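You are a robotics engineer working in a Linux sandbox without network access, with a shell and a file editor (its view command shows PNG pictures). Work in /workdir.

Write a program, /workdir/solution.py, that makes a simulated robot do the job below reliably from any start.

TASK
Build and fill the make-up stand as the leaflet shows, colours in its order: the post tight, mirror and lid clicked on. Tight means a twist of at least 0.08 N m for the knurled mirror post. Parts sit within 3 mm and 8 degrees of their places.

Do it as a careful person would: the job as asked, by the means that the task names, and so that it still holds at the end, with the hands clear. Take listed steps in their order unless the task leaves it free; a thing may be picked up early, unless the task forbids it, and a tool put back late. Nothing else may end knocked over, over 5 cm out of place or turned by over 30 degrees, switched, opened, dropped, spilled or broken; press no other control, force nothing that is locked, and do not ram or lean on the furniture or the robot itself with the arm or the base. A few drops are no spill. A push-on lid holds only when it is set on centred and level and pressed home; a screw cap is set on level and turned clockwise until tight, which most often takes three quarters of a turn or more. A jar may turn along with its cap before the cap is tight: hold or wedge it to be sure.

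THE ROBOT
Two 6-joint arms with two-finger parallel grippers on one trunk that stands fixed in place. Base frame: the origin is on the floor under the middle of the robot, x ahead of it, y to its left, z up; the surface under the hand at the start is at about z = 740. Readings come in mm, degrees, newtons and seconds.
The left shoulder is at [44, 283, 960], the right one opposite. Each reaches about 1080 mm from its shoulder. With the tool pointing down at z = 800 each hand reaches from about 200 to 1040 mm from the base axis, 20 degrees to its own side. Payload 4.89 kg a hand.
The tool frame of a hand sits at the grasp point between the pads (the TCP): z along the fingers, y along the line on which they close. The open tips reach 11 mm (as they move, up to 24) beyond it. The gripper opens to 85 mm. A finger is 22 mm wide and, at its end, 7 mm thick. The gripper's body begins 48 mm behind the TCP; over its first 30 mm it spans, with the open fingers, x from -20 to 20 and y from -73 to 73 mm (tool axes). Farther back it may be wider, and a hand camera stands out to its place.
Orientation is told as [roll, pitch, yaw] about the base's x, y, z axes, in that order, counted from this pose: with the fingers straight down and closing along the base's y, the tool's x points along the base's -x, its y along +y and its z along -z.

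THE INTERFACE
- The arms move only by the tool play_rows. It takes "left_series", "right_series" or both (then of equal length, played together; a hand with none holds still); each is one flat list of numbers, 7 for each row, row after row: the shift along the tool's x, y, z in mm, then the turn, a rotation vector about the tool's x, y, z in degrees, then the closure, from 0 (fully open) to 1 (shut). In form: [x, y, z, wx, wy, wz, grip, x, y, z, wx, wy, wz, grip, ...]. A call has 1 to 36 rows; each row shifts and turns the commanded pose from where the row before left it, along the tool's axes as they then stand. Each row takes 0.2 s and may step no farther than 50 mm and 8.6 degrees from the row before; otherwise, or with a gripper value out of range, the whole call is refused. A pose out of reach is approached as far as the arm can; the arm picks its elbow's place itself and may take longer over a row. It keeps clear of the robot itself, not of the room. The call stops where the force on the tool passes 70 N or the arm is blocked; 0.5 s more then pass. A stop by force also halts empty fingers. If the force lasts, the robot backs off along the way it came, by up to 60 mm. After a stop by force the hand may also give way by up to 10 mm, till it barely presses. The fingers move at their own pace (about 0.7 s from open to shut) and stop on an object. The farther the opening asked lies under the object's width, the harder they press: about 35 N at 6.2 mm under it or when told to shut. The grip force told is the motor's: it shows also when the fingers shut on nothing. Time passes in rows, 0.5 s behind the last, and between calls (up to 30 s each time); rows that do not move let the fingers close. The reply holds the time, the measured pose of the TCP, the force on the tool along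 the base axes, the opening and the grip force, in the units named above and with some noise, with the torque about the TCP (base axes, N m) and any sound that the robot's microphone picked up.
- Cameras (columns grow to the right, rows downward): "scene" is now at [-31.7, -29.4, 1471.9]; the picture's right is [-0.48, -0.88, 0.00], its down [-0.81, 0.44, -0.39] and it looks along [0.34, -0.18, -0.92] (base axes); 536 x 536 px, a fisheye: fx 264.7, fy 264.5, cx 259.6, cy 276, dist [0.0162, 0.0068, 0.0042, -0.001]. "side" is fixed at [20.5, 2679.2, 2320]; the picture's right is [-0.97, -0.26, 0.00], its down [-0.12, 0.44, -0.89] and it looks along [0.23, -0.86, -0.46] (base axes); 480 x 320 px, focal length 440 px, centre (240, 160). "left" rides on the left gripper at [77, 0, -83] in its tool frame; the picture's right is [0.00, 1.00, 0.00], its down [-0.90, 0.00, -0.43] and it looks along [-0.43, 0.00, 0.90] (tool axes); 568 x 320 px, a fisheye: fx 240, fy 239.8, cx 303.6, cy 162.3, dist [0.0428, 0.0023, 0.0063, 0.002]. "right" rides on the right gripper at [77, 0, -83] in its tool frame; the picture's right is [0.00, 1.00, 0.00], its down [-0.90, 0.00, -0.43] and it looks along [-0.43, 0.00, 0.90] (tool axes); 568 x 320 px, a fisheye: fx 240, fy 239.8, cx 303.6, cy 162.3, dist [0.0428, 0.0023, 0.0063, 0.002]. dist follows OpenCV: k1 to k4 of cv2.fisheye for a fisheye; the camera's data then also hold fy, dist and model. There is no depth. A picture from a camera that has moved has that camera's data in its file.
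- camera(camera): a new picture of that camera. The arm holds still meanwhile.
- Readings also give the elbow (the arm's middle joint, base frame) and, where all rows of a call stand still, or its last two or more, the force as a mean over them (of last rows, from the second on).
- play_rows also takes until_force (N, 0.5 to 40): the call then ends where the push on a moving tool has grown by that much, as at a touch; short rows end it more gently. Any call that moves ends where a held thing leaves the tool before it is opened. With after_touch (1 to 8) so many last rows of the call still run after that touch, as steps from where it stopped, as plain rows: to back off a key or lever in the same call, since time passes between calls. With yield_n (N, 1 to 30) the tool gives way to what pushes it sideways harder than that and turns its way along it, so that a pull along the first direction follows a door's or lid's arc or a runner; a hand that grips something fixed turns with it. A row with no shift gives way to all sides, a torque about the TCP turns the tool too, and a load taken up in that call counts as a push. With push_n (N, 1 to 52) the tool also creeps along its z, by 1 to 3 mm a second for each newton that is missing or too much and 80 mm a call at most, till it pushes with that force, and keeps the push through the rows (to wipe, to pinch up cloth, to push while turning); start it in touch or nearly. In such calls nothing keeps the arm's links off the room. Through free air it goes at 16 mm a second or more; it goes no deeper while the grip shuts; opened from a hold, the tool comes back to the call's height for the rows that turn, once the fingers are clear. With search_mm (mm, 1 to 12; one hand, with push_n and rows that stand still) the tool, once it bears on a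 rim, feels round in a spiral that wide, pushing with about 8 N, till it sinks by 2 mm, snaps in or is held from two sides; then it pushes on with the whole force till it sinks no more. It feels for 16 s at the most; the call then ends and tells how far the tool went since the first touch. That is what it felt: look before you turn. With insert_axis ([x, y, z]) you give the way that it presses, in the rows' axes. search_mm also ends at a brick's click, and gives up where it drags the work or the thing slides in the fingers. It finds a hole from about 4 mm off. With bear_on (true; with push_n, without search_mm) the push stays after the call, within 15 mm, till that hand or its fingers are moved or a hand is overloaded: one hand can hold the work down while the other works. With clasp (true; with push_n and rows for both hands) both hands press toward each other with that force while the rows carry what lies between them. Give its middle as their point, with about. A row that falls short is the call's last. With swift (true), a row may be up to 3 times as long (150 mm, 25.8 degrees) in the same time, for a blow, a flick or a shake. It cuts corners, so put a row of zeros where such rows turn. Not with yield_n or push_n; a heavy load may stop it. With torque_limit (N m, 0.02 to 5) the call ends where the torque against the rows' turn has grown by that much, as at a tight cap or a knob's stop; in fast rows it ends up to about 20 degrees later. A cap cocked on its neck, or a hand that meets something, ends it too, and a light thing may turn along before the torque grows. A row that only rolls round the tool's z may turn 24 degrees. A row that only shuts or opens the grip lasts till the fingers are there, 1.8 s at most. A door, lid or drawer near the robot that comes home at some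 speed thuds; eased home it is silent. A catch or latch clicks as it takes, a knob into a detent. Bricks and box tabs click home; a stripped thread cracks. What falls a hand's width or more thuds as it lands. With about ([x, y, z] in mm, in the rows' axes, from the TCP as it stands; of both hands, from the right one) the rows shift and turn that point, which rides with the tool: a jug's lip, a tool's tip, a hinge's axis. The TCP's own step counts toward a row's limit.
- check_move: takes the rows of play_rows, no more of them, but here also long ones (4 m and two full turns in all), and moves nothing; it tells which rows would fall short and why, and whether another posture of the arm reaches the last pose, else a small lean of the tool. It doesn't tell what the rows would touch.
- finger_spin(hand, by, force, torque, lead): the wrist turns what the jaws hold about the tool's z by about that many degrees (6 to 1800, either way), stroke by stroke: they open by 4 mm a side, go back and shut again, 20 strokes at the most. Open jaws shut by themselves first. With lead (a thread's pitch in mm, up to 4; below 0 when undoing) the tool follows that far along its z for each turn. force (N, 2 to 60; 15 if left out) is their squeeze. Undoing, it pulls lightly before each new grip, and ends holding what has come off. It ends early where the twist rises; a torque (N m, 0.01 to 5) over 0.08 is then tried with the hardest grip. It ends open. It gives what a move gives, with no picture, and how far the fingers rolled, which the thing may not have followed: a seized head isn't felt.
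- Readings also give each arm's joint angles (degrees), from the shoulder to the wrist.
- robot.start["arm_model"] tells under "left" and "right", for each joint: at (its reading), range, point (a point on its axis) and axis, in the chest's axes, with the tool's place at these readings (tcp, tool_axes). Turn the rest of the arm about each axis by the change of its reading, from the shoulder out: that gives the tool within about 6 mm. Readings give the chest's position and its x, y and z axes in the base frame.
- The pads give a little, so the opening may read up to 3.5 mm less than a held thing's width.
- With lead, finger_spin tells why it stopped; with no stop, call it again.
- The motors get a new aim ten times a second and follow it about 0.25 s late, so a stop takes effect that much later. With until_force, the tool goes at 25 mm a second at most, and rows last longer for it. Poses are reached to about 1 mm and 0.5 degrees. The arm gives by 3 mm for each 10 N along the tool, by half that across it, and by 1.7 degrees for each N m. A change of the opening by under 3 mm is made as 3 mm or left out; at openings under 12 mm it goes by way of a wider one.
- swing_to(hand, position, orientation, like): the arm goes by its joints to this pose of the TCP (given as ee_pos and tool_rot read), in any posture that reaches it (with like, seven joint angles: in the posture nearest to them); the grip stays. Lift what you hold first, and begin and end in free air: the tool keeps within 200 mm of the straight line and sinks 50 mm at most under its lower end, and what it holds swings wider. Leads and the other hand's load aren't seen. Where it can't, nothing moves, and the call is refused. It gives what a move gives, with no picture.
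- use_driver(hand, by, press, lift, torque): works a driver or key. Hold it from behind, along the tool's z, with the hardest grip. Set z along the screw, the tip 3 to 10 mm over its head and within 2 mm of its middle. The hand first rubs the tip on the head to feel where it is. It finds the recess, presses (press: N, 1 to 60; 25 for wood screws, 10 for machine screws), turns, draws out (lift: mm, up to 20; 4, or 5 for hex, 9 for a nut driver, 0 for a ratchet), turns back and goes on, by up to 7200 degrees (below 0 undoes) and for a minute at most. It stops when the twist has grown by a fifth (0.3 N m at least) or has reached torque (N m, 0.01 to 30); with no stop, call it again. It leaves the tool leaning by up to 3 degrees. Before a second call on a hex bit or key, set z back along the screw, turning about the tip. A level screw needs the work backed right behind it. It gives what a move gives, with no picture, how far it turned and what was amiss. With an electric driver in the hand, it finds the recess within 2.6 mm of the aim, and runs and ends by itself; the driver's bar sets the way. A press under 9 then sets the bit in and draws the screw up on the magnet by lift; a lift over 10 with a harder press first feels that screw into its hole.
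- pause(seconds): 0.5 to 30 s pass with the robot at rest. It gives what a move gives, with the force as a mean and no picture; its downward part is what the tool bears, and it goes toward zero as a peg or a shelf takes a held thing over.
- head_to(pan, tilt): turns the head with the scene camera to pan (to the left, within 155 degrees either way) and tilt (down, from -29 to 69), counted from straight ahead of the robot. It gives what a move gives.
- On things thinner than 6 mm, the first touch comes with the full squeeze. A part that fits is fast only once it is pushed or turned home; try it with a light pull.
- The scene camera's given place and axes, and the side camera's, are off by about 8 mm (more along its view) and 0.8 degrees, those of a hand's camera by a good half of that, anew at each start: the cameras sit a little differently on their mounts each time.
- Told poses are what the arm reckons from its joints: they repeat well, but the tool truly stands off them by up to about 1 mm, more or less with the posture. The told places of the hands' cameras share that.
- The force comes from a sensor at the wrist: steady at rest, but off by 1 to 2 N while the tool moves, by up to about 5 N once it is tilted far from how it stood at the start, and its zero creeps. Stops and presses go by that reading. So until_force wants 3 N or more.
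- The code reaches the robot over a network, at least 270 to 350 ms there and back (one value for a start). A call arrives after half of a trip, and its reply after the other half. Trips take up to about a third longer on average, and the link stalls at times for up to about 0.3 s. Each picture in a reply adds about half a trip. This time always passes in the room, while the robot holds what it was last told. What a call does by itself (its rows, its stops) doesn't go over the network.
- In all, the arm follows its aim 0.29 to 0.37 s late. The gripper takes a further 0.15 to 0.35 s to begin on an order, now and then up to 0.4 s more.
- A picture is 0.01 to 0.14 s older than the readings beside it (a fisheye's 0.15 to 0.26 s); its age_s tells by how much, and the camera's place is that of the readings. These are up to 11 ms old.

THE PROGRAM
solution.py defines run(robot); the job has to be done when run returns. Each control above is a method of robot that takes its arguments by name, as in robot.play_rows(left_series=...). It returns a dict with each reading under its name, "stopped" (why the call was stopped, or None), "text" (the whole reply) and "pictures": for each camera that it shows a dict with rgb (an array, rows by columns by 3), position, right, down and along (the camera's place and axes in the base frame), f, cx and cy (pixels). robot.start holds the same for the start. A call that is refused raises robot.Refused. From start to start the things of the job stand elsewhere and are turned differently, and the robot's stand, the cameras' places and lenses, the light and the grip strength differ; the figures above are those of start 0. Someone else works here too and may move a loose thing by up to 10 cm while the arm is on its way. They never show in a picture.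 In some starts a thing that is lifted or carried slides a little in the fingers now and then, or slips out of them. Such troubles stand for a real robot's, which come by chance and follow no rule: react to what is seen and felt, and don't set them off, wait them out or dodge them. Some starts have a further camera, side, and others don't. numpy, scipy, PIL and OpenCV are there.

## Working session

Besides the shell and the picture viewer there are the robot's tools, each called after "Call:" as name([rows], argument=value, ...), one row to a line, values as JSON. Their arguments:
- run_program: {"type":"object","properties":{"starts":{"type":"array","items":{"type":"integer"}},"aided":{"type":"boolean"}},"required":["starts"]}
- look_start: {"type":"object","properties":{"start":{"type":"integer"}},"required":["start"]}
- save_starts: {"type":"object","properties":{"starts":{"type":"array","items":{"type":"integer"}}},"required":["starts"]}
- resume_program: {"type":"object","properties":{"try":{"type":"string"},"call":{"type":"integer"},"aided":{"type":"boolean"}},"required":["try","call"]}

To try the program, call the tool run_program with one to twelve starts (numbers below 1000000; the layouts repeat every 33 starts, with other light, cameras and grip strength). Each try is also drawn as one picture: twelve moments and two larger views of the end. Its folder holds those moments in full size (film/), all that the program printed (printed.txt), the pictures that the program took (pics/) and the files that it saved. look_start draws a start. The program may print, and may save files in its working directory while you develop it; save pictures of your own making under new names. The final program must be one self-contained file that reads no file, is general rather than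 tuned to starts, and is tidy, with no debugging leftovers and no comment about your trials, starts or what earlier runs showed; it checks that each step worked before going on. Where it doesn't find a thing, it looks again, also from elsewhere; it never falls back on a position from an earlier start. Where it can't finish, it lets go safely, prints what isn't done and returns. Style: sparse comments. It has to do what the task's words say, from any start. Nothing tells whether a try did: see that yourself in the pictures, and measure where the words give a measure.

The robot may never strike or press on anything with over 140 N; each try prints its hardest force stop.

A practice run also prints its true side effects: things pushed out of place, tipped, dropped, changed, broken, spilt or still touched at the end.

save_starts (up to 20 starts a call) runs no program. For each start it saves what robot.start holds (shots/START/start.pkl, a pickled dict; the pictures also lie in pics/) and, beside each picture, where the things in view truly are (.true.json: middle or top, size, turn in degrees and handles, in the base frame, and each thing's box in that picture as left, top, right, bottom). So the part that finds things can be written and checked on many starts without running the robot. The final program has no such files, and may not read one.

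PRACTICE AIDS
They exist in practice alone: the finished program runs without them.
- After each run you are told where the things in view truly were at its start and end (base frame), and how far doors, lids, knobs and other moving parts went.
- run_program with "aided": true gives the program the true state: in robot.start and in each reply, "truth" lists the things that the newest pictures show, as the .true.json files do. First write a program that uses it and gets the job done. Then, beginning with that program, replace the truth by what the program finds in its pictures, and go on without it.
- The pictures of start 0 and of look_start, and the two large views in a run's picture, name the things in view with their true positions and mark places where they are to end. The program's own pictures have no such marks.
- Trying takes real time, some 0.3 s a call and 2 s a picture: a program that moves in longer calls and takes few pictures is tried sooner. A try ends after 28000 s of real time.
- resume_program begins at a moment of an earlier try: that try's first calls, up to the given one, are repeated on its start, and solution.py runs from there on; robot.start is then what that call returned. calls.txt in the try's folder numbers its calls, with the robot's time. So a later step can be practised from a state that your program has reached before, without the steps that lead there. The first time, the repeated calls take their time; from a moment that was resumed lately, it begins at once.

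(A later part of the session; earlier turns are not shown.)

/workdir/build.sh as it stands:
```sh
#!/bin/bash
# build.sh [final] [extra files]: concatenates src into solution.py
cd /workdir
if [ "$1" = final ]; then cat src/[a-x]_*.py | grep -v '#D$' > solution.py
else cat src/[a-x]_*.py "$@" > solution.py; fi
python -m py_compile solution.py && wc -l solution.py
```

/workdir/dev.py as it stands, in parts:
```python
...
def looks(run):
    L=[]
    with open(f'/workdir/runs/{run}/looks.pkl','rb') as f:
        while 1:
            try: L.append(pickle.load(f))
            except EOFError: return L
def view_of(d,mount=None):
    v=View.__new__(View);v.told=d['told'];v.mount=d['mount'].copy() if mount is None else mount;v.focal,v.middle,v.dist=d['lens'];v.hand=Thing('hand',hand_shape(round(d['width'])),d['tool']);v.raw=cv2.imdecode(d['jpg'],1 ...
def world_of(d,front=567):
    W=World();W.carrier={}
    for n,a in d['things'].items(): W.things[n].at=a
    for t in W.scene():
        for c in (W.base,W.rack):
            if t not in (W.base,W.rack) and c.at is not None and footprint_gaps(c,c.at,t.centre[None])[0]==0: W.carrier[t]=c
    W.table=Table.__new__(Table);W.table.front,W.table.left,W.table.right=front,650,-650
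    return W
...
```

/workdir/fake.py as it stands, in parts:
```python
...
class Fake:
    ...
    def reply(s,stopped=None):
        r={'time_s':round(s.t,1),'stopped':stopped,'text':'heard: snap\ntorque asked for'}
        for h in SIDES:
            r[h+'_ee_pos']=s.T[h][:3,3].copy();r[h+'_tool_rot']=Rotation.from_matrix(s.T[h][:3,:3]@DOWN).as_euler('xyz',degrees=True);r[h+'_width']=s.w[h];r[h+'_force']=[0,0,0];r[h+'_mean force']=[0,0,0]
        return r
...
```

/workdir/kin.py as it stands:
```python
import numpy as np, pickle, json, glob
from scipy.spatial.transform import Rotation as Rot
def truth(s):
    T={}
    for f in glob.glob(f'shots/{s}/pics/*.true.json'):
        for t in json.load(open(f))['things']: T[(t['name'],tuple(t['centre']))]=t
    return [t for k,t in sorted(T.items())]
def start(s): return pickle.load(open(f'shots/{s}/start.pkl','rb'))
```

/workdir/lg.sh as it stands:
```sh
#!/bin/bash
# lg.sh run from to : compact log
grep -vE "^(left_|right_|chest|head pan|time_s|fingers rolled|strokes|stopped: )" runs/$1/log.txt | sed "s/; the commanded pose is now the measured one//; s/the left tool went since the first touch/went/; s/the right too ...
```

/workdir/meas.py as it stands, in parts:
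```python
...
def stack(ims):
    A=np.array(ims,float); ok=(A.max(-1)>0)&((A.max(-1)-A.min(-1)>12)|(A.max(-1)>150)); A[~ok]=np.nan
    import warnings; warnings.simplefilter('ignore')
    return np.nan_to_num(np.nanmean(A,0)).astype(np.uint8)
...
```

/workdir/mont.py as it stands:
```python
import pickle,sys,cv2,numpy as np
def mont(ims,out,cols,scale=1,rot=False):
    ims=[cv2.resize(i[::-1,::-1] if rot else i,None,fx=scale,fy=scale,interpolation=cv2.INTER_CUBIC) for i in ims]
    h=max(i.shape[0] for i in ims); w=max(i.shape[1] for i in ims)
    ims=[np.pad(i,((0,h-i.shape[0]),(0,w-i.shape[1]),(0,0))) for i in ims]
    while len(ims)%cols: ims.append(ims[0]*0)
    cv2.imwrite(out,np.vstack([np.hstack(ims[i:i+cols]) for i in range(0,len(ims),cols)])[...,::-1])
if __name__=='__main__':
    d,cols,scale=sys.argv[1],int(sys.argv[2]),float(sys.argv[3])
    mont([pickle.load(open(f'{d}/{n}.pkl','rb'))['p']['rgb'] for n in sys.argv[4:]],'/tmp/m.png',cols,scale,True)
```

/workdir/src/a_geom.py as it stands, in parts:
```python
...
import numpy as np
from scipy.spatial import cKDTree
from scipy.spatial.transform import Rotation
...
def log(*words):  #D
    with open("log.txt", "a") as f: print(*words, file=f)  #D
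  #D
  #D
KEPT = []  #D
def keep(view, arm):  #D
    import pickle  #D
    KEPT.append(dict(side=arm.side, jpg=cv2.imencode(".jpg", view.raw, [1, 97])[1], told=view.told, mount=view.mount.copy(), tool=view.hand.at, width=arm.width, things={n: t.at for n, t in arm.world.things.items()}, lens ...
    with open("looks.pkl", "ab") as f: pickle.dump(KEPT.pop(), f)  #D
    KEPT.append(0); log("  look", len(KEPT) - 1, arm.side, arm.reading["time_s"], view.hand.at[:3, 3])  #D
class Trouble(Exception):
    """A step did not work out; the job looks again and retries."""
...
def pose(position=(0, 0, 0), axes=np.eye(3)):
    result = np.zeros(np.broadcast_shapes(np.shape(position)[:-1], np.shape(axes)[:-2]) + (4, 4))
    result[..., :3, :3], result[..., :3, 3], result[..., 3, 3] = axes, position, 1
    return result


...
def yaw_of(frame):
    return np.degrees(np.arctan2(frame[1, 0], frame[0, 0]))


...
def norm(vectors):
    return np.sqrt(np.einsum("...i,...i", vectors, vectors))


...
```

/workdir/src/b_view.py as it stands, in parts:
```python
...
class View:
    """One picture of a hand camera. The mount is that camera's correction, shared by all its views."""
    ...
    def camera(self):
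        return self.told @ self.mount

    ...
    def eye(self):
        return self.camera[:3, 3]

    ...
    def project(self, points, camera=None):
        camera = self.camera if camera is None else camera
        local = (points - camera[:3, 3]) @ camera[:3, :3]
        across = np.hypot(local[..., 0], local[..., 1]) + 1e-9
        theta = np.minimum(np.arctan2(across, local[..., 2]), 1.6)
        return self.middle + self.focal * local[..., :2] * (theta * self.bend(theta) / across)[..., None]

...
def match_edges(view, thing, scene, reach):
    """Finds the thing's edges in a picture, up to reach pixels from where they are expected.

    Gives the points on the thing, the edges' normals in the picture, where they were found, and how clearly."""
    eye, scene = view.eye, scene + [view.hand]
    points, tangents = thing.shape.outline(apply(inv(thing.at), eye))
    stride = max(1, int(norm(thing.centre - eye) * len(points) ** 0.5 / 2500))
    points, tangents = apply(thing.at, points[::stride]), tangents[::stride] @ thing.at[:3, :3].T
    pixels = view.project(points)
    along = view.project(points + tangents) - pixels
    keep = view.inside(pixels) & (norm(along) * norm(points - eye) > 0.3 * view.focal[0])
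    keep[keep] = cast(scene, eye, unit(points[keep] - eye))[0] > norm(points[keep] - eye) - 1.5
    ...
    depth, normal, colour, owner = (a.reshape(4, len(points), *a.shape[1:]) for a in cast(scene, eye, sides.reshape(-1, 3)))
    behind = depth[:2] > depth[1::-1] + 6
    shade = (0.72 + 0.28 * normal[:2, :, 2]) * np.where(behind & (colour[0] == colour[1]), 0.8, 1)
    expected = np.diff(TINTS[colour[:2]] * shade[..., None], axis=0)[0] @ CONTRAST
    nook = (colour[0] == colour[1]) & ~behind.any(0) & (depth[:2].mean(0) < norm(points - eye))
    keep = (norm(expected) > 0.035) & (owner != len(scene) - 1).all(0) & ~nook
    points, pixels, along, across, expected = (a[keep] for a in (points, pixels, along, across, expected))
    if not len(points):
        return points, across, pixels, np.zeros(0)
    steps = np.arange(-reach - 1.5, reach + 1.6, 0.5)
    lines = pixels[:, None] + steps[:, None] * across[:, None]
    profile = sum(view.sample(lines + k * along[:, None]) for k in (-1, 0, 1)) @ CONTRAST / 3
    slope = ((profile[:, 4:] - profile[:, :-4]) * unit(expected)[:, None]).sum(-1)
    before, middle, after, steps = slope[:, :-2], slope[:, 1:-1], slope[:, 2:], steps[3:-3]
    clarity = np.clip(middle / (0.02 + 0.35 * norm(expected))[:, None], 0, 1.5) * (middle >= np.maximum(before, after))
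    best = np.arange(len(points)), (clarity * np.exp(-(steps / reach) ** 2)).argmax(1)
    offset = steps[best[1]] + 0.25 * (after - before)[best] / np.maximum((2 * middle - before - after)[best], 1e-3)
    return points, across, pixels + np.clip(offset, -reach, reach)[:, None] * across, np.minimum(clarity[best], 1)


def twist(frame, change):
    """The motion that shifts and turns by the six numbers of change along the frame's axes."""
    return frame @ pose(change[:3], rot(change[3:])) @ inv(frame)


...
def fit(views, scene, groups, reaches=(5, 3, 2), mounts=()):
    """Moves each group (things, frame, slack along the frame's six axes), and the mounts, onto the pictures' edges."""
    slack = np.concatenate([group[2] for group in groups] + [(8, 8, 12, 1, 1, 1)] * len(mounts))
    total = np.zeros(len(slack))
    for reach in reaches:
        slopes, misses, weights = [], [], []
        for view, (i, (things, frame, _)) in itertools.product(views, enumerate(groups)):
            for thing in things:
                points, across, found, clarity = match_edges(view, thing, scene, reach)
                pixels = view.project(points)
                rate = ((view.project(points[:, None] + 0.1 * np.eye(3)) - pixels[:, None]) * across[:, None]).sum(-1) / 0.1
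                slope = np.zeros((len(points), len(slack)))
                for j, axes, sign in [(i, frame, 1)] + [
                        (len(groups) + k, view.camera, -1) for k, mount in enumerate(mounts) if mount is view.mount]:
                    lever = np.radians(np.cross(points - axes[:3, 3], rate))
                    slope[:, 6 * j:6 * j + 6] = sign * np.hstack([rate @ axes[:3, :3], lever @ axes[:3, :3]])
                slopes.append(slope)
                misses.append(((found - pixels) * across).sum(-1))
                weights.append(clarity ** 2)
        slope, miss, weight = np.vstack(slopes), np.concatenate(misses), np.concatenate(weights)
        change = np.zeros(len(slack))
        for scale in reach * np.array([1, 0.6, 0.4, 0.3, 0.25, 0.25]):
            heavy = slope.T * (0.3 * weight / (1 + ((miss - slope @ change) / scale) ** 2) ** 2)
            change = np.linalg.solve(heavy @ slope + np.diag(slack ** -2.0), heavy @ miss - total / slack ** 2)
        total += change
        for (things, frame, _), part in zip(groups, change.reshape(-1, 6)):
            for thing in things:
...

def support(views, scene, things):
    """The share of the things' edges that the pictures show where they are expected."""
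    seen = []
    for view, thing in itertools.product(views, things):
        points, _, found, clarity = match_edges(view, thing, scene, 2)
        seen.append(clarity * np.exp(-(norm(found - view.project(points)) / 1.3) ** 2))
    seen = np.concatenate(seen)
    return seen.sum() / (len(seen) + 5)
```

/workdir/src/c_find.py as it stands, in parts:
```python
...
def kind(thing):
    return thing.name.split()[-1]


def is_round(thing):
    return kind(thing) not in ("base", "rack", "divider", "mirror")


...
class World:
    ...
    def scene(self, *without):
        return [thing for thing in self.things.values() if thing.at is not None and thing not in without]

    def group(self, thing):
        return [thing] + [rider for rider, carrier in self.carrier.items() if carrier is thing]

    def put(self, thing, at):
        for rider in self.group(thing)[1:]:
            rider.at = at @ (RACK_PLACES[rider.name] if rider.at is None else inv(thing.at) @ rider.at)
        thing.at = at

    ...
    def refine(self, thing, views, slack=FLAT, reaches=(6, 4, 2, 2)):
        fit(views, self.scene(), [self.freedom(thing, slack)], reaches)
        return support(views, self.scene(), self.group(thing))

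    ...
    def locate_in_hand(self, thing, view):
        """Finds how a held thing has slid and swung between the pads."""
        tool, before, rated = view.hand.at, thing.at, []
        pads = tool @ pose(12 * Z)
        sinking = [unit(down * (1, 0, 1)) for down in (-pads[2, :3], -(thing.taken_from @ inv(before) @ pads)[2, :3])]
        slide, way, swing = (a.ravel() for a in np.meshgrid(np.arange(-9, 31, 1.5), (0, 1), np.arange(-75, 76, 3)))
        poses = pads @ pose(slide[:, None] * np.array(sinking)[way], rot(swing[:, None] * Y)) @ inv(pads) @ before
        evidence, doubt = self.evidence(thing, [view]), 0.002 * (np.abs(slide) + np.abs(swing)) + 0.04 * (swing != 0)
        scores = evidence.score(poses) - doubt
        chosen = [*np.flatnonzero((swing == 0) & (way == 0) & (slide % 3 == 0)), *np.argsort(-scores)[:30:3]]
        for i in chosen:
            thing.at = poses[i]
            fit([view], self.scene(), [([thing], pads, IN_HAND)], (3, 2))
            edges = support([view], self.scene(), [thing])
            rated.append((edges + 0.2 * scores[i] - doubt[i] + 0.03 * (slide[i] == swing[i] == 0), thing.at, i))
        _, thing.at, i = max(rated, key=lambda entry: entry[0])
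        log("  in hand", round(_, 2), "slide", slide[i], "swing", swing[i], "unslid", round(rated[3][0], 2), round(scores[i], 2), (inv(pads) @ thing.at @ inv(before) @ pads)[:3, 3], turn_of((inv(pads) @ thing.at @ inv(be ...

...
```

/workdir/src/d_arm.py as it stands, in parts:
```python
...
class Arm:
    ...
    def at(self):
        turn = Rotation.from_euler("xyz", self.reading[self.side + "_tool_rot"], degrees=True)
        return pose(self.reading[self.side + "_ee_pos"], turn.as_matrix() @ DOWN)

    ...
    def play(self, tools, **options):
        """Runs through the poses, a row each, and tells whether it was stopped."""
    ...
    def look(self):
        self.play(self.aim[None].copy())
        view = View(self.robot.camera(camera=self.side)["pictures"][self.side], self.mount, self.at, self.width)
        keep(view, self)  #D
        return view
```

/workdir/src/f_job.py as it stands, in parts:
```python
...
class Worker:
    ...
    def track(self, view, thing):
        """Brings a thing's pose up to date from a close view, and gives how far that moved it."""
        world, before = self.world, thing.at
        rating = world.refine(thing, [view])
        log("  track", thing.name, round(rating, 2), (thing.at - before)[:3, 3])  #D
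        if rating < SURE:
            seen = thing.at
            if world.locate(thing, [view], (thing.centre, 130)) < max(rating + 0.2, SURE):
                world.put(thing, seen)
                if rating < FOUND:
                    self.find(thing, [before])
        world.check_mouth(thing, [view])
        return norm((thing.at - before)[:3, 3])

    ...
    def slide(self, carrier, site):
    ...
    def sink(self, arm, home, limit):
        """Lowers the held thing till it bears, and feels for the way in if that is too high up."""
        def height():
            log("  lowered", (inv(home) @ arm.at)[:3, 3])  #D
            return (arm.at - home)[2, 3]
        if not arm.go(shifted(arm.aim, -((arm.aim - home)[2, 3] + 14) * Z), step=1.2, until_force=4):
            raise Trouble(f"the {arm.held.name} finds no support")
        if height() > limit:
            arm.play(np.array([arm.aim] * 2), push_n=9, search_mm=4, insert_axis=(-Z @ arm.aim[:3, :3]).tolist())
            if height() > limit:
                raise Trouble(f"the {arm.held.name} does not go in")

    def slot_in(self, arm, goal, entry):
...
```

```bash
cd /workdir && for r in 012_start46 012_start45; do echo == $r; grep 'TROUBLE\|seated\|in hand\|knocked\|resync\|short ' runs/$r/log.txt | grep -v '^pick\|^place' | cut -c1-150 | awk '/in hand/{printf "%s/%s/%s ", $3,$5,$7; next}{print}' | head -45; done
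```

```text
== 012_start46
0.85/0.0/0 0.73/0.0/0   seated long divider 0.36 -0.05 [-0.49  0.3   0.09] 0.2
0.61/0.0/0 0.61/0.0/0   resync [-0.64  2.76 -5.2 ]
  seated first short divider 0.28 -0.09 [ 0.56  0.11 -0.37] 0.2
0.69/0.0/0 0.64/0.0/0   seated second short divider 0.41 0.27 [0.26 0.25 0.03] 0.2
  resync [ 1.07  0.25 -1.17]
0.61/0.0/0 0.56/0.0/0   seated third short divider 0.39 0.21 [ 0.13 -0.38  0.04] 0.6
0.84/1.5/0 0.81/0.0/0 0.59/0.0/0 0.59/0.0/0   resync [ 0.7 -1.1  1.4]
  resync [-1.2   1.1  -1.14]
0.7/0.0/0 0.64/0.0/0   seated post 0.54 0.57 [-0.3  -0.26 -0.44] 0.5
  resync [-1.7  1.  -0.9]
  resync [-1.15 -1.12 -0.67]
0.8/0.0/0 0.86/0.0/0   resync [ 0.51 -0.68 -4.39]
  seated mirror 0.65 0.1 [-0.08  0.54 -0.78] 1.5
0.77/0.0/0 0.58/0.0/0   seated cup 0.71 0.1 [-1.29  0.08  0.33] 1.5
  resync [ 0.  -1.9  2.9]
  resync [ 0.97 -0.76 -1.05]
0.88/0.0/0 0.69/0.0/0   seated pot 0.61 0.56 [ 0.24 -0.2  -0.22] 0.4
0.81/0.0/0 0.81/0.0/0   seated lid 0.82 0.87 [ 0.73 -0.09  0.13] 0.9
0.65/0.0/0 0.74/0.0/0   seated red polish 0.76 0.34 [ 0.27 -0.4   0.37] 0.7
  resync [ 1.59 -0.58  0.24]
  resync [-1.49  0.84 -0.3 ]
0.62/0.0/0 0.67/-1.5/0   seated orange polish 0.74 0.37 [-0.64  0.63  0.72] 0.3
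0.68/-3.0/0 0.76/0.0/0   seated pink polish 0.73 0.57 [-0.7   0.94  0.81] 0.5
0.61/-3.0/0 0.71/0.0/0   seated purple polish 0.74 0.61 [ 0.31 -0.56  0.48] 0.6
0.73/0.0/0 0.7/0.0/0   seated red lipstick 0.57 0.3 [-0.24 -1.75 -0.48] 1.4
0.69/0.0/0 0.7/0.0/0   seated orange lipstick 0.54 0.41 [-0.75 -0.7  -0.31] 0.9
0.73/0.0/0 0.7/0.0/0   seated pink lipstick 0.58 0.4 [-1.21 -0.04 -0.04] 0.7
0.75/0.0/0 0.77/0.0/0   seated purple lipstick 0.54 0.41 [ 1.84 -0.3   0.08] 0.7
  seated long divider 0.31 0.06 [-0.1   0.01  0.04] 0.4
  seated first short divider 0.33 0.04 [-0.13 -0.04  0.25] 0.4
  seated second short divider 0.37 -0.14 [ 0.47 -0.25  0.35] 0.5
  seated third short divider 0.33 -0.08 [-0.28  0.1   0.55] 0.2
  seated post 0.51 0.06 [-0.12 -0.21  0.49] 0.7
  seated mirror 0.56 0.36 [-0.15 -0.91  2.09] 0.6
  seated cup 0.69 -0.01 [-0.76  0.59 -0.6 ] 0.9
  seated pot 0.41 0.28 [ 0.73 -0.23  0.03] 2.3
  seated lid 0.79 0.83 [0.41 1.08 0.6 ] 3.2
  seated red polish 0.78 0.38 [ 0.32 -0.39  1.1 ] 0.2
  seated orange polish 0.76 0.1 [-0.57  0.45  1.54] 0.2
  seated pink polish 0.72 0.37 [-0.87  1.    1.64] 0.5
  seated purple polish 0.76 0.41 [ 0.01 -0.75  1.65] 0.4
  seated red lipstick 0.59 0.29 [ 0.01 -1.48  0.16] 2.4
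  seated orange lipstick 0.54 0.22 [-1.36 -0.55  0.76] 0.9
  seated pink lipstick 0.54 0.42 [-1.77  0.28  0.74] 0.9
  seated purple lipstick 0.56 0.37 [ 1.63 -0.36  0.39] 0.5
== 012_start45
  resync [-0.52  1.62 -0.3 ]
0.87/0.0/0 0.82/0.0/0   seated long divider 0.39 0.02 [ 0.58 -0.   -0.06] 0.2
0.52/0.0/0 0.62/0.0/0   seated first short divider 0.27 0.1 [ 0.31 -0.19 -0.03] 0.2
0.55/0.0/0 0.52/0.0/0   seated second short divider 0.33 0.15 [0.14 0.1  0.12] 0.4
0.54/0.0/0 0.52/0.0/0   seated third short divider 0.32 0.01 [ 0.57  0.06 -0.08] 0.1
  resync [ 1.84  0.19 -1.05]
0.36/0.0/0 0.43/0.0/0 0.65/0.0/0 0.59/0.0/0   seated post 0.51 0.54 [ 0.11  0.11 -0.48] 0.5
0.73/-3.0/0 0.75/0.0/0   resync [ 0.94 -1.1  -4.1 ]
  seated mirror 0.74 0.11 [ 0.26  0.36 -0.43] 0.6
0.79/0.0/0 0.62/0.0/0   seated cup 0.65 0.22 [-0.26 -0.22 -0.21] 1.6
  resync [-1.06 -0.69 -1.92]
0.93/0.0/0 0.81/0.0/0   seated pot 0.68 0.76 [ 0.07  0.37 -0.53] 0.5
0.74/0.0/0 0.74/0.0/0   seated lid 0.83 0.85 [-0.13 -0.1   0.23] 1.1
0.59/0.0/0 0.68/0.0/0   seated red polish 0.8 0.52 [-0.37 -0.69  0.27] 0.5
0.6/-3.0/0 0.72/0.0/0   seated orange polish 0.79 0.23 [0.01 1.31 0.67] 0.5
  resync [-2.19 -0.97  0.64]
0.56/0.0/0 0.57/0.0/0   seated pink polish 0.78 0.52 [-0.92 -0.48  0.62] 0.3
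0.72/-1.5/0 0.75/0.0/0   seated purple polish 0.81 0.45 [-0.38  0.34  0.53] 0.3
  resync [-2.2  1.2  0.2]
  resync [-2.61  1.34 -3.71]
0.66/0.0/0 0.7/0.0/0   seated red lipstick 0.61 0.18 [ 0.49 -1.12 -0.03] 1.2
  resync [-0.2  0.8 -1.5]
0.64/1.5/0 0.64/0.0/0   seated orange lipstick 0.56 0.27 [-1.05 -0.33 -0.19] 0.7
  resync [-1.77 -1.16 -1.19]
0.76/0.0/0 0.73/0.0/0   seated pink lipstick 0.71 0.45 [-0.11 -1.19 -0.14] 1.0
TROUBLE the purple lipstick is not where it was
0.73/0.0/0 0.68/0.0/0   seated purple lipstick 0.55 0.5 [-1.38 -0.3  -0.6 ] 0.1
  resync [-2.   1.  -0.6]
  resync [ 1.16  1.73 -0.5 ]
  seated long divider 0.33 -0.15 [-0.2   0.03  0.01] 0.2
  seated first short divider 0.44 0.04 [ 0.2  -0.04 -0.14] 0.2
  seated second short divider 0.4 0.09 [ 0.25 -0.17 -0.31] 0.1
  seated third short divider 0.4 -0.04 [ 0.05  0.16 -0.18] 0.2
  seated post 0.5 0.15 [-0.13  0.08 -0.16] 0.3
  seated mirror 0.55 0.51 [0.63 0.6  0.86] 1.0
  seated cup 0.63 0.17 [-0.16  0.28 -0.48] 0.8
  seated pot 0.52 0.36 [ 0.36  0.5  -0.27] 0.4
  seated lid 0.8 0.8 [-0.02 -0.88 -0.24] 0.7
  seated red polish 0.77 0.42 [-0.43 -0.75  0.63] 0.2
  seated orange polish 0.8 0.14 [-0.11  1.5   0.85] 0.2
  seated pink polish 0.8 0.52 [-0.94 -0.38  0.76] 0.3
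  seated purple polish 0.75 0.41 [-0.35  0.16  0.84] 0.2
  seated red lipstick 0.57 0.21 [ 0.5  -0.35 -0.68] 1.9
  seated orange lipstick 0.59 0.13 [-0.77 -0.25  0.17] 0.8
  seated pink lipstick 0.63 0.45 [ 0.69 -1.34  0.36] 0.6
```

```bash
cd /workdir && grep -n 'pick\|lowered\|TROUBLE\|^place\|  look' runs/012_start33/log.txt | cut -c1-110 | sed -n '15,75p'; cat sh.py
```

```text
63:pick base right 1.6 tilt 0 yaw 39 [838.95   9.14 780.25]
66:  look 14 right 140.1 [839.2   9.6 815.2]
69:  look 15 right 157.8 [743.4 -14.6 841. ]
72:pick long divider left 3.7 tilt 0 yaw -66 [949.73 327.86 786.17]
75:  look 16 left 173.2 [950.2 327.2 821.6]
78:place long divider left 1.5 yaw -96 [778.31 -36.88 754.  ]
80:  look 17 left 192.5 [784.1  16.3 832.7]
83:  look 18 left 197.2 [784.3  17.1 815.9]
86:place long divider left 1.5 yaw -96 [779.23 -36.73 754.  ]
87:  look 19 left 201.0 [784.3  17.2 826.5]
90:  look 20 left 205.6 [784.1  17.5 810.3]
97:  lowered [ 1.82 -0.33 -6.42]
99:  lowered [ 6.12  1.31 -5.01]
100:TROUBLE the long divider does not go in
102:place long divider left 1.4 yaw 0 [720. 400. 740.]
104:  look 21 left 266.9 [665.9 398.5 797.4]
106:place long divider left 0.7 yaw 0 [720. 400. 740.]
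107:  look 22 left 270.6 [666.1 400.1 802.6]
109:  look 23 left 275.0 [665.4 400.2 789.3]
114:  lowered [ 0.03 -0.25  4.37]
115:pick long divider left 1.8 tilt 0 yaw 0 [720.   400.   773.17]
116:  look 24 left 288.1 [719.8 400.6 809.8]
119:place long divider left 1.5 yaw -96 [779.43 -36.7  754.  ]
121:  look 25 left 306.3 [779.4 -36.9 827.4]
124:  look 26 left 311.1 [776.6 -31.6 810.6]
127:place long divider left 1.0 yaw -100 [778.33 -31.67 754.  ]
128:  look 27 left 315.1 [777.  -31.8 830.1]
131:  look 28 left 319.9 [777.3 -31.8 813.8]
138:  lowered [ 1.44  0.68 -5.26]
140:  lowered [ 1.32  0.6  -4.86]
141:TROUBLE the long divider does not go in
143:place long divider left 1.2 yaw 0 [720. 400. 740.]
145:  look 29 left 381.4 [721.3 399.  800.3]
147:  look 30 left 386.0 [721.8 400.8 783.1]
153:  lowered [ 0.58 -0.33  3.71]
154:pick long divider left 1.9 tilt 0 yaw 0 [720.   400.   773.17]
155:  look 31 left 400.6 [720.4 400.1 809.4]
158:place long divider left 1.6 yaw 80 [777.96 -31.71 754.  ]
159:  look 32 left 416.1 [777.3 -31.1 826.2]
162:  look 33 left 421.1 [782.2 -32.5 809.7]
169:  lowered [ 1.34  0.28 -8.8 ]
171:  lowered [ 1.56  0.95 -8.3 ]
172:TROUBLE the long divider does not go in
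174:place long divider left 1.3 yaw 0 [720. 400. 740.]
176:  look 34 left 482.2 [721.1 399.3 796.8]
178:place long divider left 0.7 yaw 0 [720. 400. 740.]
179:  look 35 left 486.1 [720.8 400.2 802.5]
181:  look 36 left 490.8 [721.4 400.1 786.2]
186:  lowered [-0.47 -0.25  3.27]
187:pick long divider left 1.9 tilt 0 yaw 0 [720.   400.   773.17]
188:  look 37 left 504.0 [719.6 400.4 809.5]
191:place long divider left 1.5 yaw 80 [782.18 -34.39 754.  ]
192:  look 38 left 519.6 [782.2 -34.7 828.8]
195:place long divider left 1.0 yaw 80 [782.52 -35.62 754.  ]
197:  look 39 left 526.5 [782.7 -36.4 840.2]
200:  look 40 left 531.4 [782.8 -37.1 822.7]
207:  lowered [-0.16  0.34 -7.01]
209:  lowered [ 0.45 -0.18 -6.31]
210:TROUBLE the long divider does not go in
212:place long divider left 1.1 yaw 0 [720. 400. 740.]
214:  look 41 left 593.2 [720.3 399.1 809.4]
"""sh.py run cols k x0 x1 y0 y1 idx... : crops of looks with overlays (negative idx = no overlay)"""
from dev import *
L=looks(sys.argv[1]);cols,k,x0,x1,y0,y1=map(int,sys.argv[2:8]);ims=[]
for i in sys.argv[8:]:
    d=L[abs(int(i))];v=view_of(d);W=world_of(d)
    im=overlay(v,[] if i[0]=='-' else W.scene(),k,False)
    ims.append(flip(im[y0*k:y1*k,x0*k:x1*k]))
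mont(ims,'/tmp/m.png',cols)
```

```bash
cd /workdir && python sh.py 012_start33 2 2 100 500 0 240 -18 20 -28 28 -33 33
```

```text
(no output)
```

View /tmp/m.png

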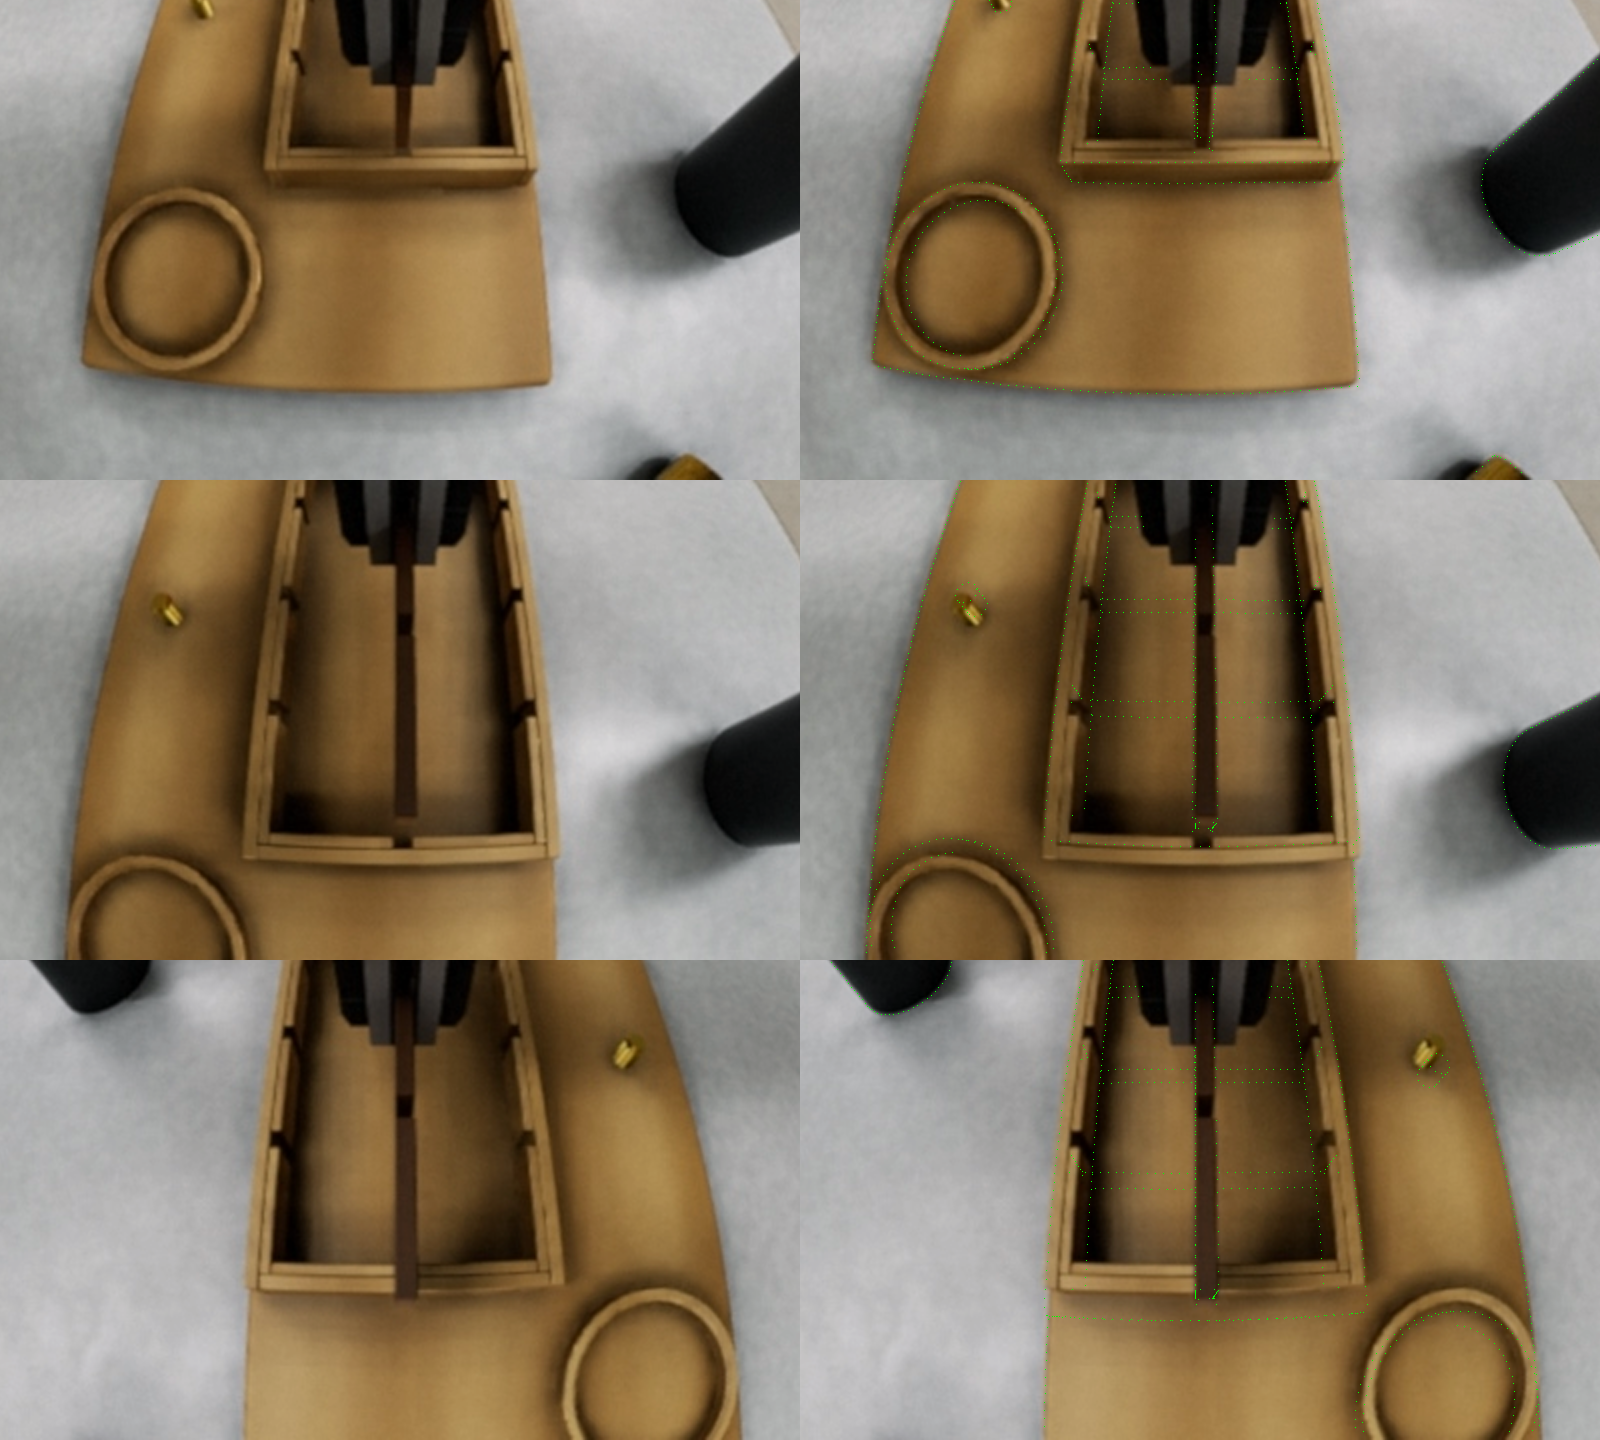

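```bash
cd /workdir && python - <<'E'
p='src/b_view.py';s=open(p).read()
s=s.replace('''    Gives the points on the thing, the edges' normals in the picture, where they were found, and how clearly."""''',
'''    Gives the points on the thing, the edges' normals in the picture, by how much they miss, how clearly they show,
    and the clarity at every half pixel across them."""''')
s=s.replace("        return points, across, pixels, np.zeros(0)\n","        return points, across, np.zeros(0), np.zeros(0), np.zeros((0, 4 * reach + 1))\n")
s=s.replace("    return points, across, pixels + np.clip(offset, -reach, reach)[:, None] * across, np.minimum(clarity[best], 1)\n",
"""    return points, across, np.clip(offset, -reach, reach), np.minimum(clarity[best], 1), np.minimum(clarity, 1)


def edge_slopes(view, points, across, frame):
    \"\"\"How far the edges move in the picture for shifts along, and turns about, the frame's axes.\"\"\"
    rate = ((view.project(points[:, None] + 0.1 * np.eye(3)) - view.project(points)[:, None]) * across[:, None]).sum(-1) / 0.1
    return np.hstack([rate @ frame[:3, :3], np.radians(np.cross(points - frame[:3, 3], rate)) @ frame[:3, :3]])
""")
a=s.index("                points, across, found, clarity = match_edges(view, thing, scene, reach)");b=s.index("                weights.append(clarity ** 2)")
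s=s[:a]+"""                points, across, miss, clarity, _ = match_edges(view, thing, scene, reach)
                slope = np.zeros((len(points), len(slack)))
                for j, axes, sign in [(i, frame, 1)] + [
                        (len(groups) + k, view.camera, -1) for k, mount in enumerate(mounts) if mount is view.mount]:
                    slope[:, 6 * j:6 * j + 6] = sign * edge_slopes(view, points, across, axes)
                slopes.append(slope)
                misses.append(miss)
"""+s[b:]
s=s.replace("""        points, _, found, clarity = match_edges(view, thing, scene, 2)
        seen.append(clarity * np.exp(-(norm(found - view.project(points)) / 1.3) ** 2))""","""        _, _, miss, clarity, _ = match_edges(view, thing, scene, 2)
        seen.append(clarity * np.exp(-(miss / 1.3) ** 2))""")
s=s.replace('''def support(views''','''def best_nudge(view, scene, things):
    """Of all small moves over the table, the one that lays most of the things' edges on edges of the picture."""
    frame, span = pose(things[0].centre), np.arange(-14, 15)
    changes = np.stack(np.meshgrid(span, span, 0, 0, 0, 0.4 * span * (not is_round(things[0]))), -1).reshape(-1, 6)
    changes, votes = np.unique(changes, axis=0), 0
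    for thing in things:
        points, across, _, _, clarity = (a[::2] for a in match_edges(view, thing, scene, 36))
        index = np.rint(2 * edge_slopes(view, points, across, frame) @ changes.T).clip(-72, 72).astype(np.int16) + 72
        votes = votes + np.take_along_axis(maximum_filter1d(clarity, 5), index, 1).sum(0)
    return twist(frame, changes[np.argmax(votes)])


def support(views''')
open(p,'w').write(s)
p='src/a_geom.py';s=open(p).read()
s=s.replace("from scipy.spatial import cKDTree","from scipy.ndimage import maximum_filter1d\nfrom scipy.spatial import cKDTree")
s=s.replace("def keep(view, arm):","def keep(view, arm, truth=None):").replace("KEPT.append(dict(side=arm.side,","KEPT.append(dict(truth=truth, held=arm.held and (arm.held.name, arm.held.taken_from), carriers={a.name: b.name for a, b in arm.world.carrier.items()}, side=arm.side,")
open(p,'w').write(s)
p='src/d_arm.py';s=open(p).read()
s=s.replace("""        view = View(self.robot.camera(camera=self.side)["pictures"][self.side], self.mount, self.at, self.width)
        keep(view, self)  #D
""","""        reply = self.robot.camera(camera=self.side)
        view = View(reply["pictures"][self.side], self.mount, self.at, self.width)
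        keep(view, self, reply.get("truth"))  #D
""")
open(p,'w').write(s)
E
cat > /tmp/a.py <<'E'
import sys; sys.path.insert(0,'/workdir')
import dev
from dev import *
L=looks('012_start33')
for i in (17,25,26,28,32,33,38,16,24):
    d=L[i];v=view_of(d);W=world_of(d);T=W.base if i not in (16,24) else W.rack if i==16 else W.things['long divider']
    W.carrier={k:c for k,c in W.carrier.items() if c is W.rack}
    b=T.at;t0=time.time();r=W.refine(T,[v]);p=T.at;t1=time.time();W.put(T,b)
    W.put(T,best_nudge(v,W.scene(),W.group(T))@T.at);t2=time.time();q=T.at;r2=W.refine(T,[v],reaches=(4,2,2))
    print(i,round(r,2),p[:2,3],round(yaw_of(p),1),'|',q[:2,3],round(r2,2),T.at[:2,3],round(yaw_of(T.at),1),round(t1-t0,2),round(t2-t1,2))
E
python /tmp/a.py
```

```text
17 0.86 [808.76 -40.12] -96.3 | [808.13 -40.15] 0.86 [808.75 -40.12] -96.3 0.1 0.09
25 0.72 [807.53 -36.91] -100.2 | [807.25 -32.01] 0.85 [808.39 -32.22] -100.2 0.09 0.08
26 0.7 [807.89 -36.93] -100.1 | [808.49 -31.92] 0.8 [808.68 -32.49] -100.1 0.09 0.06
28 0.72 [807.52 -36.99] -100.1 | [808.33 -31.97] 0.82 [808.32 -32.52] -100.2 0.08 0.06
32 0.63 [811.72 -40.54] -100.5 | [813.49 -33.  ] 0.69 [813.18 -32.74] -100.4 0.09 0.07
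33 0.55 [811.77 -39.53] -100.5 | [812.89 -32.39] 0.68 [813.05 -32.55] -100.3 0.09 0.08
38 0.56 [812.04 -41.03] -100.3 | [813.68 -33.86] 0.75 [813.38 -34.31] -100.2 0.09 0.07
16 0.51 [912.28 251.88] -65.8 | [912.73 251.89] 0.51 [912.28 251.88] -65.8 0.3 0.25
24 0.76 [718.03 400.15] 0.0 | [718. 400.] 0.76 [718.03 400.15] 0.0 0.05 0.1
```

```bash
cd /workdir && python - <<'E'
p='src/f_job.py';s=open(p).read()
s=s.replace("""        rating = world.refine(thing, [view])
        log("  track",""","""        world.put(thing, best_nudge(view, world.scene(), world.group(thing)) @ before)
        rating = world.refine(thing, [view], reaches=(4, 2, 2))
        log("  track",""")
s=s.replace("""        if height() > limit:
            arm.play(np.array([arm.aim] * 2), push_n=9, search_mm=4, insert_axis=(-Z @ arm.aim[:3, :3]).tolist())
            if height() > limit:
                raise Trouble(f"the {arm.held.name} does not go in")
""","""        if height() > limit and kind(arm.held) != "divider":
            arm.play(np.array([arm.aim] * 2), push_n=9, search_mm=4, insert_axis=(-Z @ arm.aim[:3, :3]).tolist())
        if height() > limit:
            raise Trouble(f"the {arm.held.name} does not go in")
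""")
open(p,'w').write(s)
p='src/c_find.py';s=open(p).read()
s=s.replace("0.002 * (np.abs(slide) + np.abs(swing)) + 0.04 * (swing != 0)","0.002 * (np.abs(slide) + np.abs(swing)) + 0.04 * (swing != 0) + 0.06 * (slide < 0)")
s=s.replace("0.03 * (slide[i] == swing[i] == 0)","0.05 * (slide[i] == swing[i] == 0)")
open(p,'w').write(s)
E
./build.sh; ./lg.sh 012_start46 "pick red lipstick" "seated long" "look" | cut -c1-150 | head -60
```

```text
1868 solution.py
pick red lipstick right 1.4 tilt 0 yaw 10 [ 625.47 -248.06 806.11]
 track red lipstick 0.65 [ 3.16 2.23 -0. ]
 gripped 20.8 [ 0.21 -0.44 -0.59] [ 0.3 -0.1 -0.6]
place red lipstick right 0.7 yaw 21 [745.46 -16.73 754. ]
 track base 0.63 [ 0.54 -0.38 0. ]
 in hand 0.73 slide 0.0 swing 0 unslid 0.73 0.49 [ 0.12 -0.49 0.4 ] [ 0.01 -0.58 0. ]
 track base 0.61 [-0.03 0.3 0. ]
 in hand 0.7 slide 0.0 swing 0 unslid 0.7 0.46 [-0.17 0.08 0.08] [ 0.09 -0.35 0. ]
 settle [-0.56 0.76 -2.92] [-0.4 0.2 0.17]
 settle [0.24 0.76 0.38] [0.05 0.16 0.17]
 settle [ 0.34 -0.34 -0.52] [0.05 0.16 0.17]
 right 1105.1 [745.4 -16.7 820.8] [ 0.4 0.3 -0.1] 20.8 []
 lowered [ 0.37 -0.03 0.39]
 track base 0.63 [-0.25 0.06 0. ]
 seated red lipstick 0.57 0.3 [-0.24 -1.75 -0.48] 1.4
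pick orange lipstick right 2.1 tilt 0 yaw 4 [ 771.14 -213.25 806.11]
 track orange lipstick 0.66 [ 2.06 2.55 -0. ]
 gripped 20.8 [-0.07 -0.41 0.21] [0.7 0.1 0.1]
place orange lipstick right 1.5 yaw -24 [758.51 -50.41 754. ]
 track base 0.61 [-0.08 -0.3 -0. ]
 in hand 0.69 slide 0.0 swing 0 unslid 0.69 0.49 [-0.26 -0.59 0.13] [ 0.1 -0.46 0. ]
 track base 0.59 [ 0.05 -0.07 0. ]
 in hand 0.7 slide 0.0 swing 0 unslid 0.7 0.57 [-0.03 -0.02 0.11] [ 0.01 -0.19 -0. ]
 settle [ 0.14 0.14 -3.17] [ 0.25 0.04 -0.16]
 settle [0.24 0.34 0.03] [-0.29 0.07 -0.15]
 right 1146.0 [758.2 -50.2 820.1] [ 0.6 0.8 -0.1] 20.8 []
 lowered [ 0.38 -0.22 0.04]
 track base 0.61 [0.01 0.07 0. ]
 seated orange lipstick 0.54 0.41 [-0.75 -0.7 -0.31] 0.9
pick pink lipstick right 2.1 tilt 0 yaw -5 [ 717.56 -305.54 806.11]
 track pink lipstick 0.67 [ 2.38 4.84 -0. ]
 gripped 20.8 [0.36 0.18 0.11] [0.3 0.6 0. ]
place pink lipstick right 1.6 yaw -24 [771.22 -84.29 754. ]
 track base 0.61 [ 0.05 0.12 -0. ]
 in hand 0.73 slide 0.0 swing 0 unslid 0.73 0.61 [-0.54 -0.73 -0.1 ] [ 0.04 -0.29 -0. ]
 track base 0.59 [0.21 0.11 0. ]
 in hand 0.7 slide 0.0 swing 0 unslid 0.7 0.56 [-0.04 -0.02 -0.01] [ 0.13 -0.14 0. ]
 settle [ 0.33 -0.11 -2.81] [0.21 0.05 0.29]
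 settle [0.23 0.39 0.39] [-0.2 0.13 0.29]
 settle [0.23 0.29 0.39] [-0.24 0.03 0.29]
 right 1190.0 [771. -82.6 819.9] [-0.3 0.6 -0.4] 20.8 []
 lowered [ 0.24 0.45 -0.01]
 track base 0.6 [-0.21 -0.09 0. ]
 seated pink lipstick 0.58 0.4 [-1.21 -0.04 -0.04] 0.7
pick purple lipstick right 2.1 tilt 0 yaw 8 [ 839.86 -236.89 806.11]
 track purple lipstick 0.69 [ 1.31 3.54 -0. ]
 gripped 20.8 [ 1.06 0.11 -0.19] [ 0.1 0.1 -0.2]
place purple lipstick right 1.6 yaw 66 [ 784.09 -117.86 754. ]
 track base 0.52 [-0.29 0.61 0. ]
 in hand 0.75 slide 0.0 swing 0 unslid 0.75 0.72 [-0.25 0.34 0.09] [-0.01 -0.38 -0. ]
 track base 0.5 [-0.16 -0.19 0. ]
 in hand 0.77 slide 0.0 swing 0 unslid 0.77 0.7 [-0.23 -0.03 0.15] [-0.08 -0.35 -0. ]
 settle [ 0.48 -0.02 -3.06] [-0.38 0.18 0.29]
 settle [ 0.58 -0.12 -0.06] [-0.38 0.18 0.29]
 settle [ 0.58 -0.12 -0.16] [-0.38 0.18 0.29]
 right 1235.0 [ 783.7 -119.6 820.2] [0.1 0. 0.3] 20.8 []
 lowered [ 0.57 -0.39 0.35]
 track base 0.57 [0.42 0.35 0. ]
 seated purple lipstick 0.54 0.41 [ 1.84 -0.3 0.08] 0.7
```

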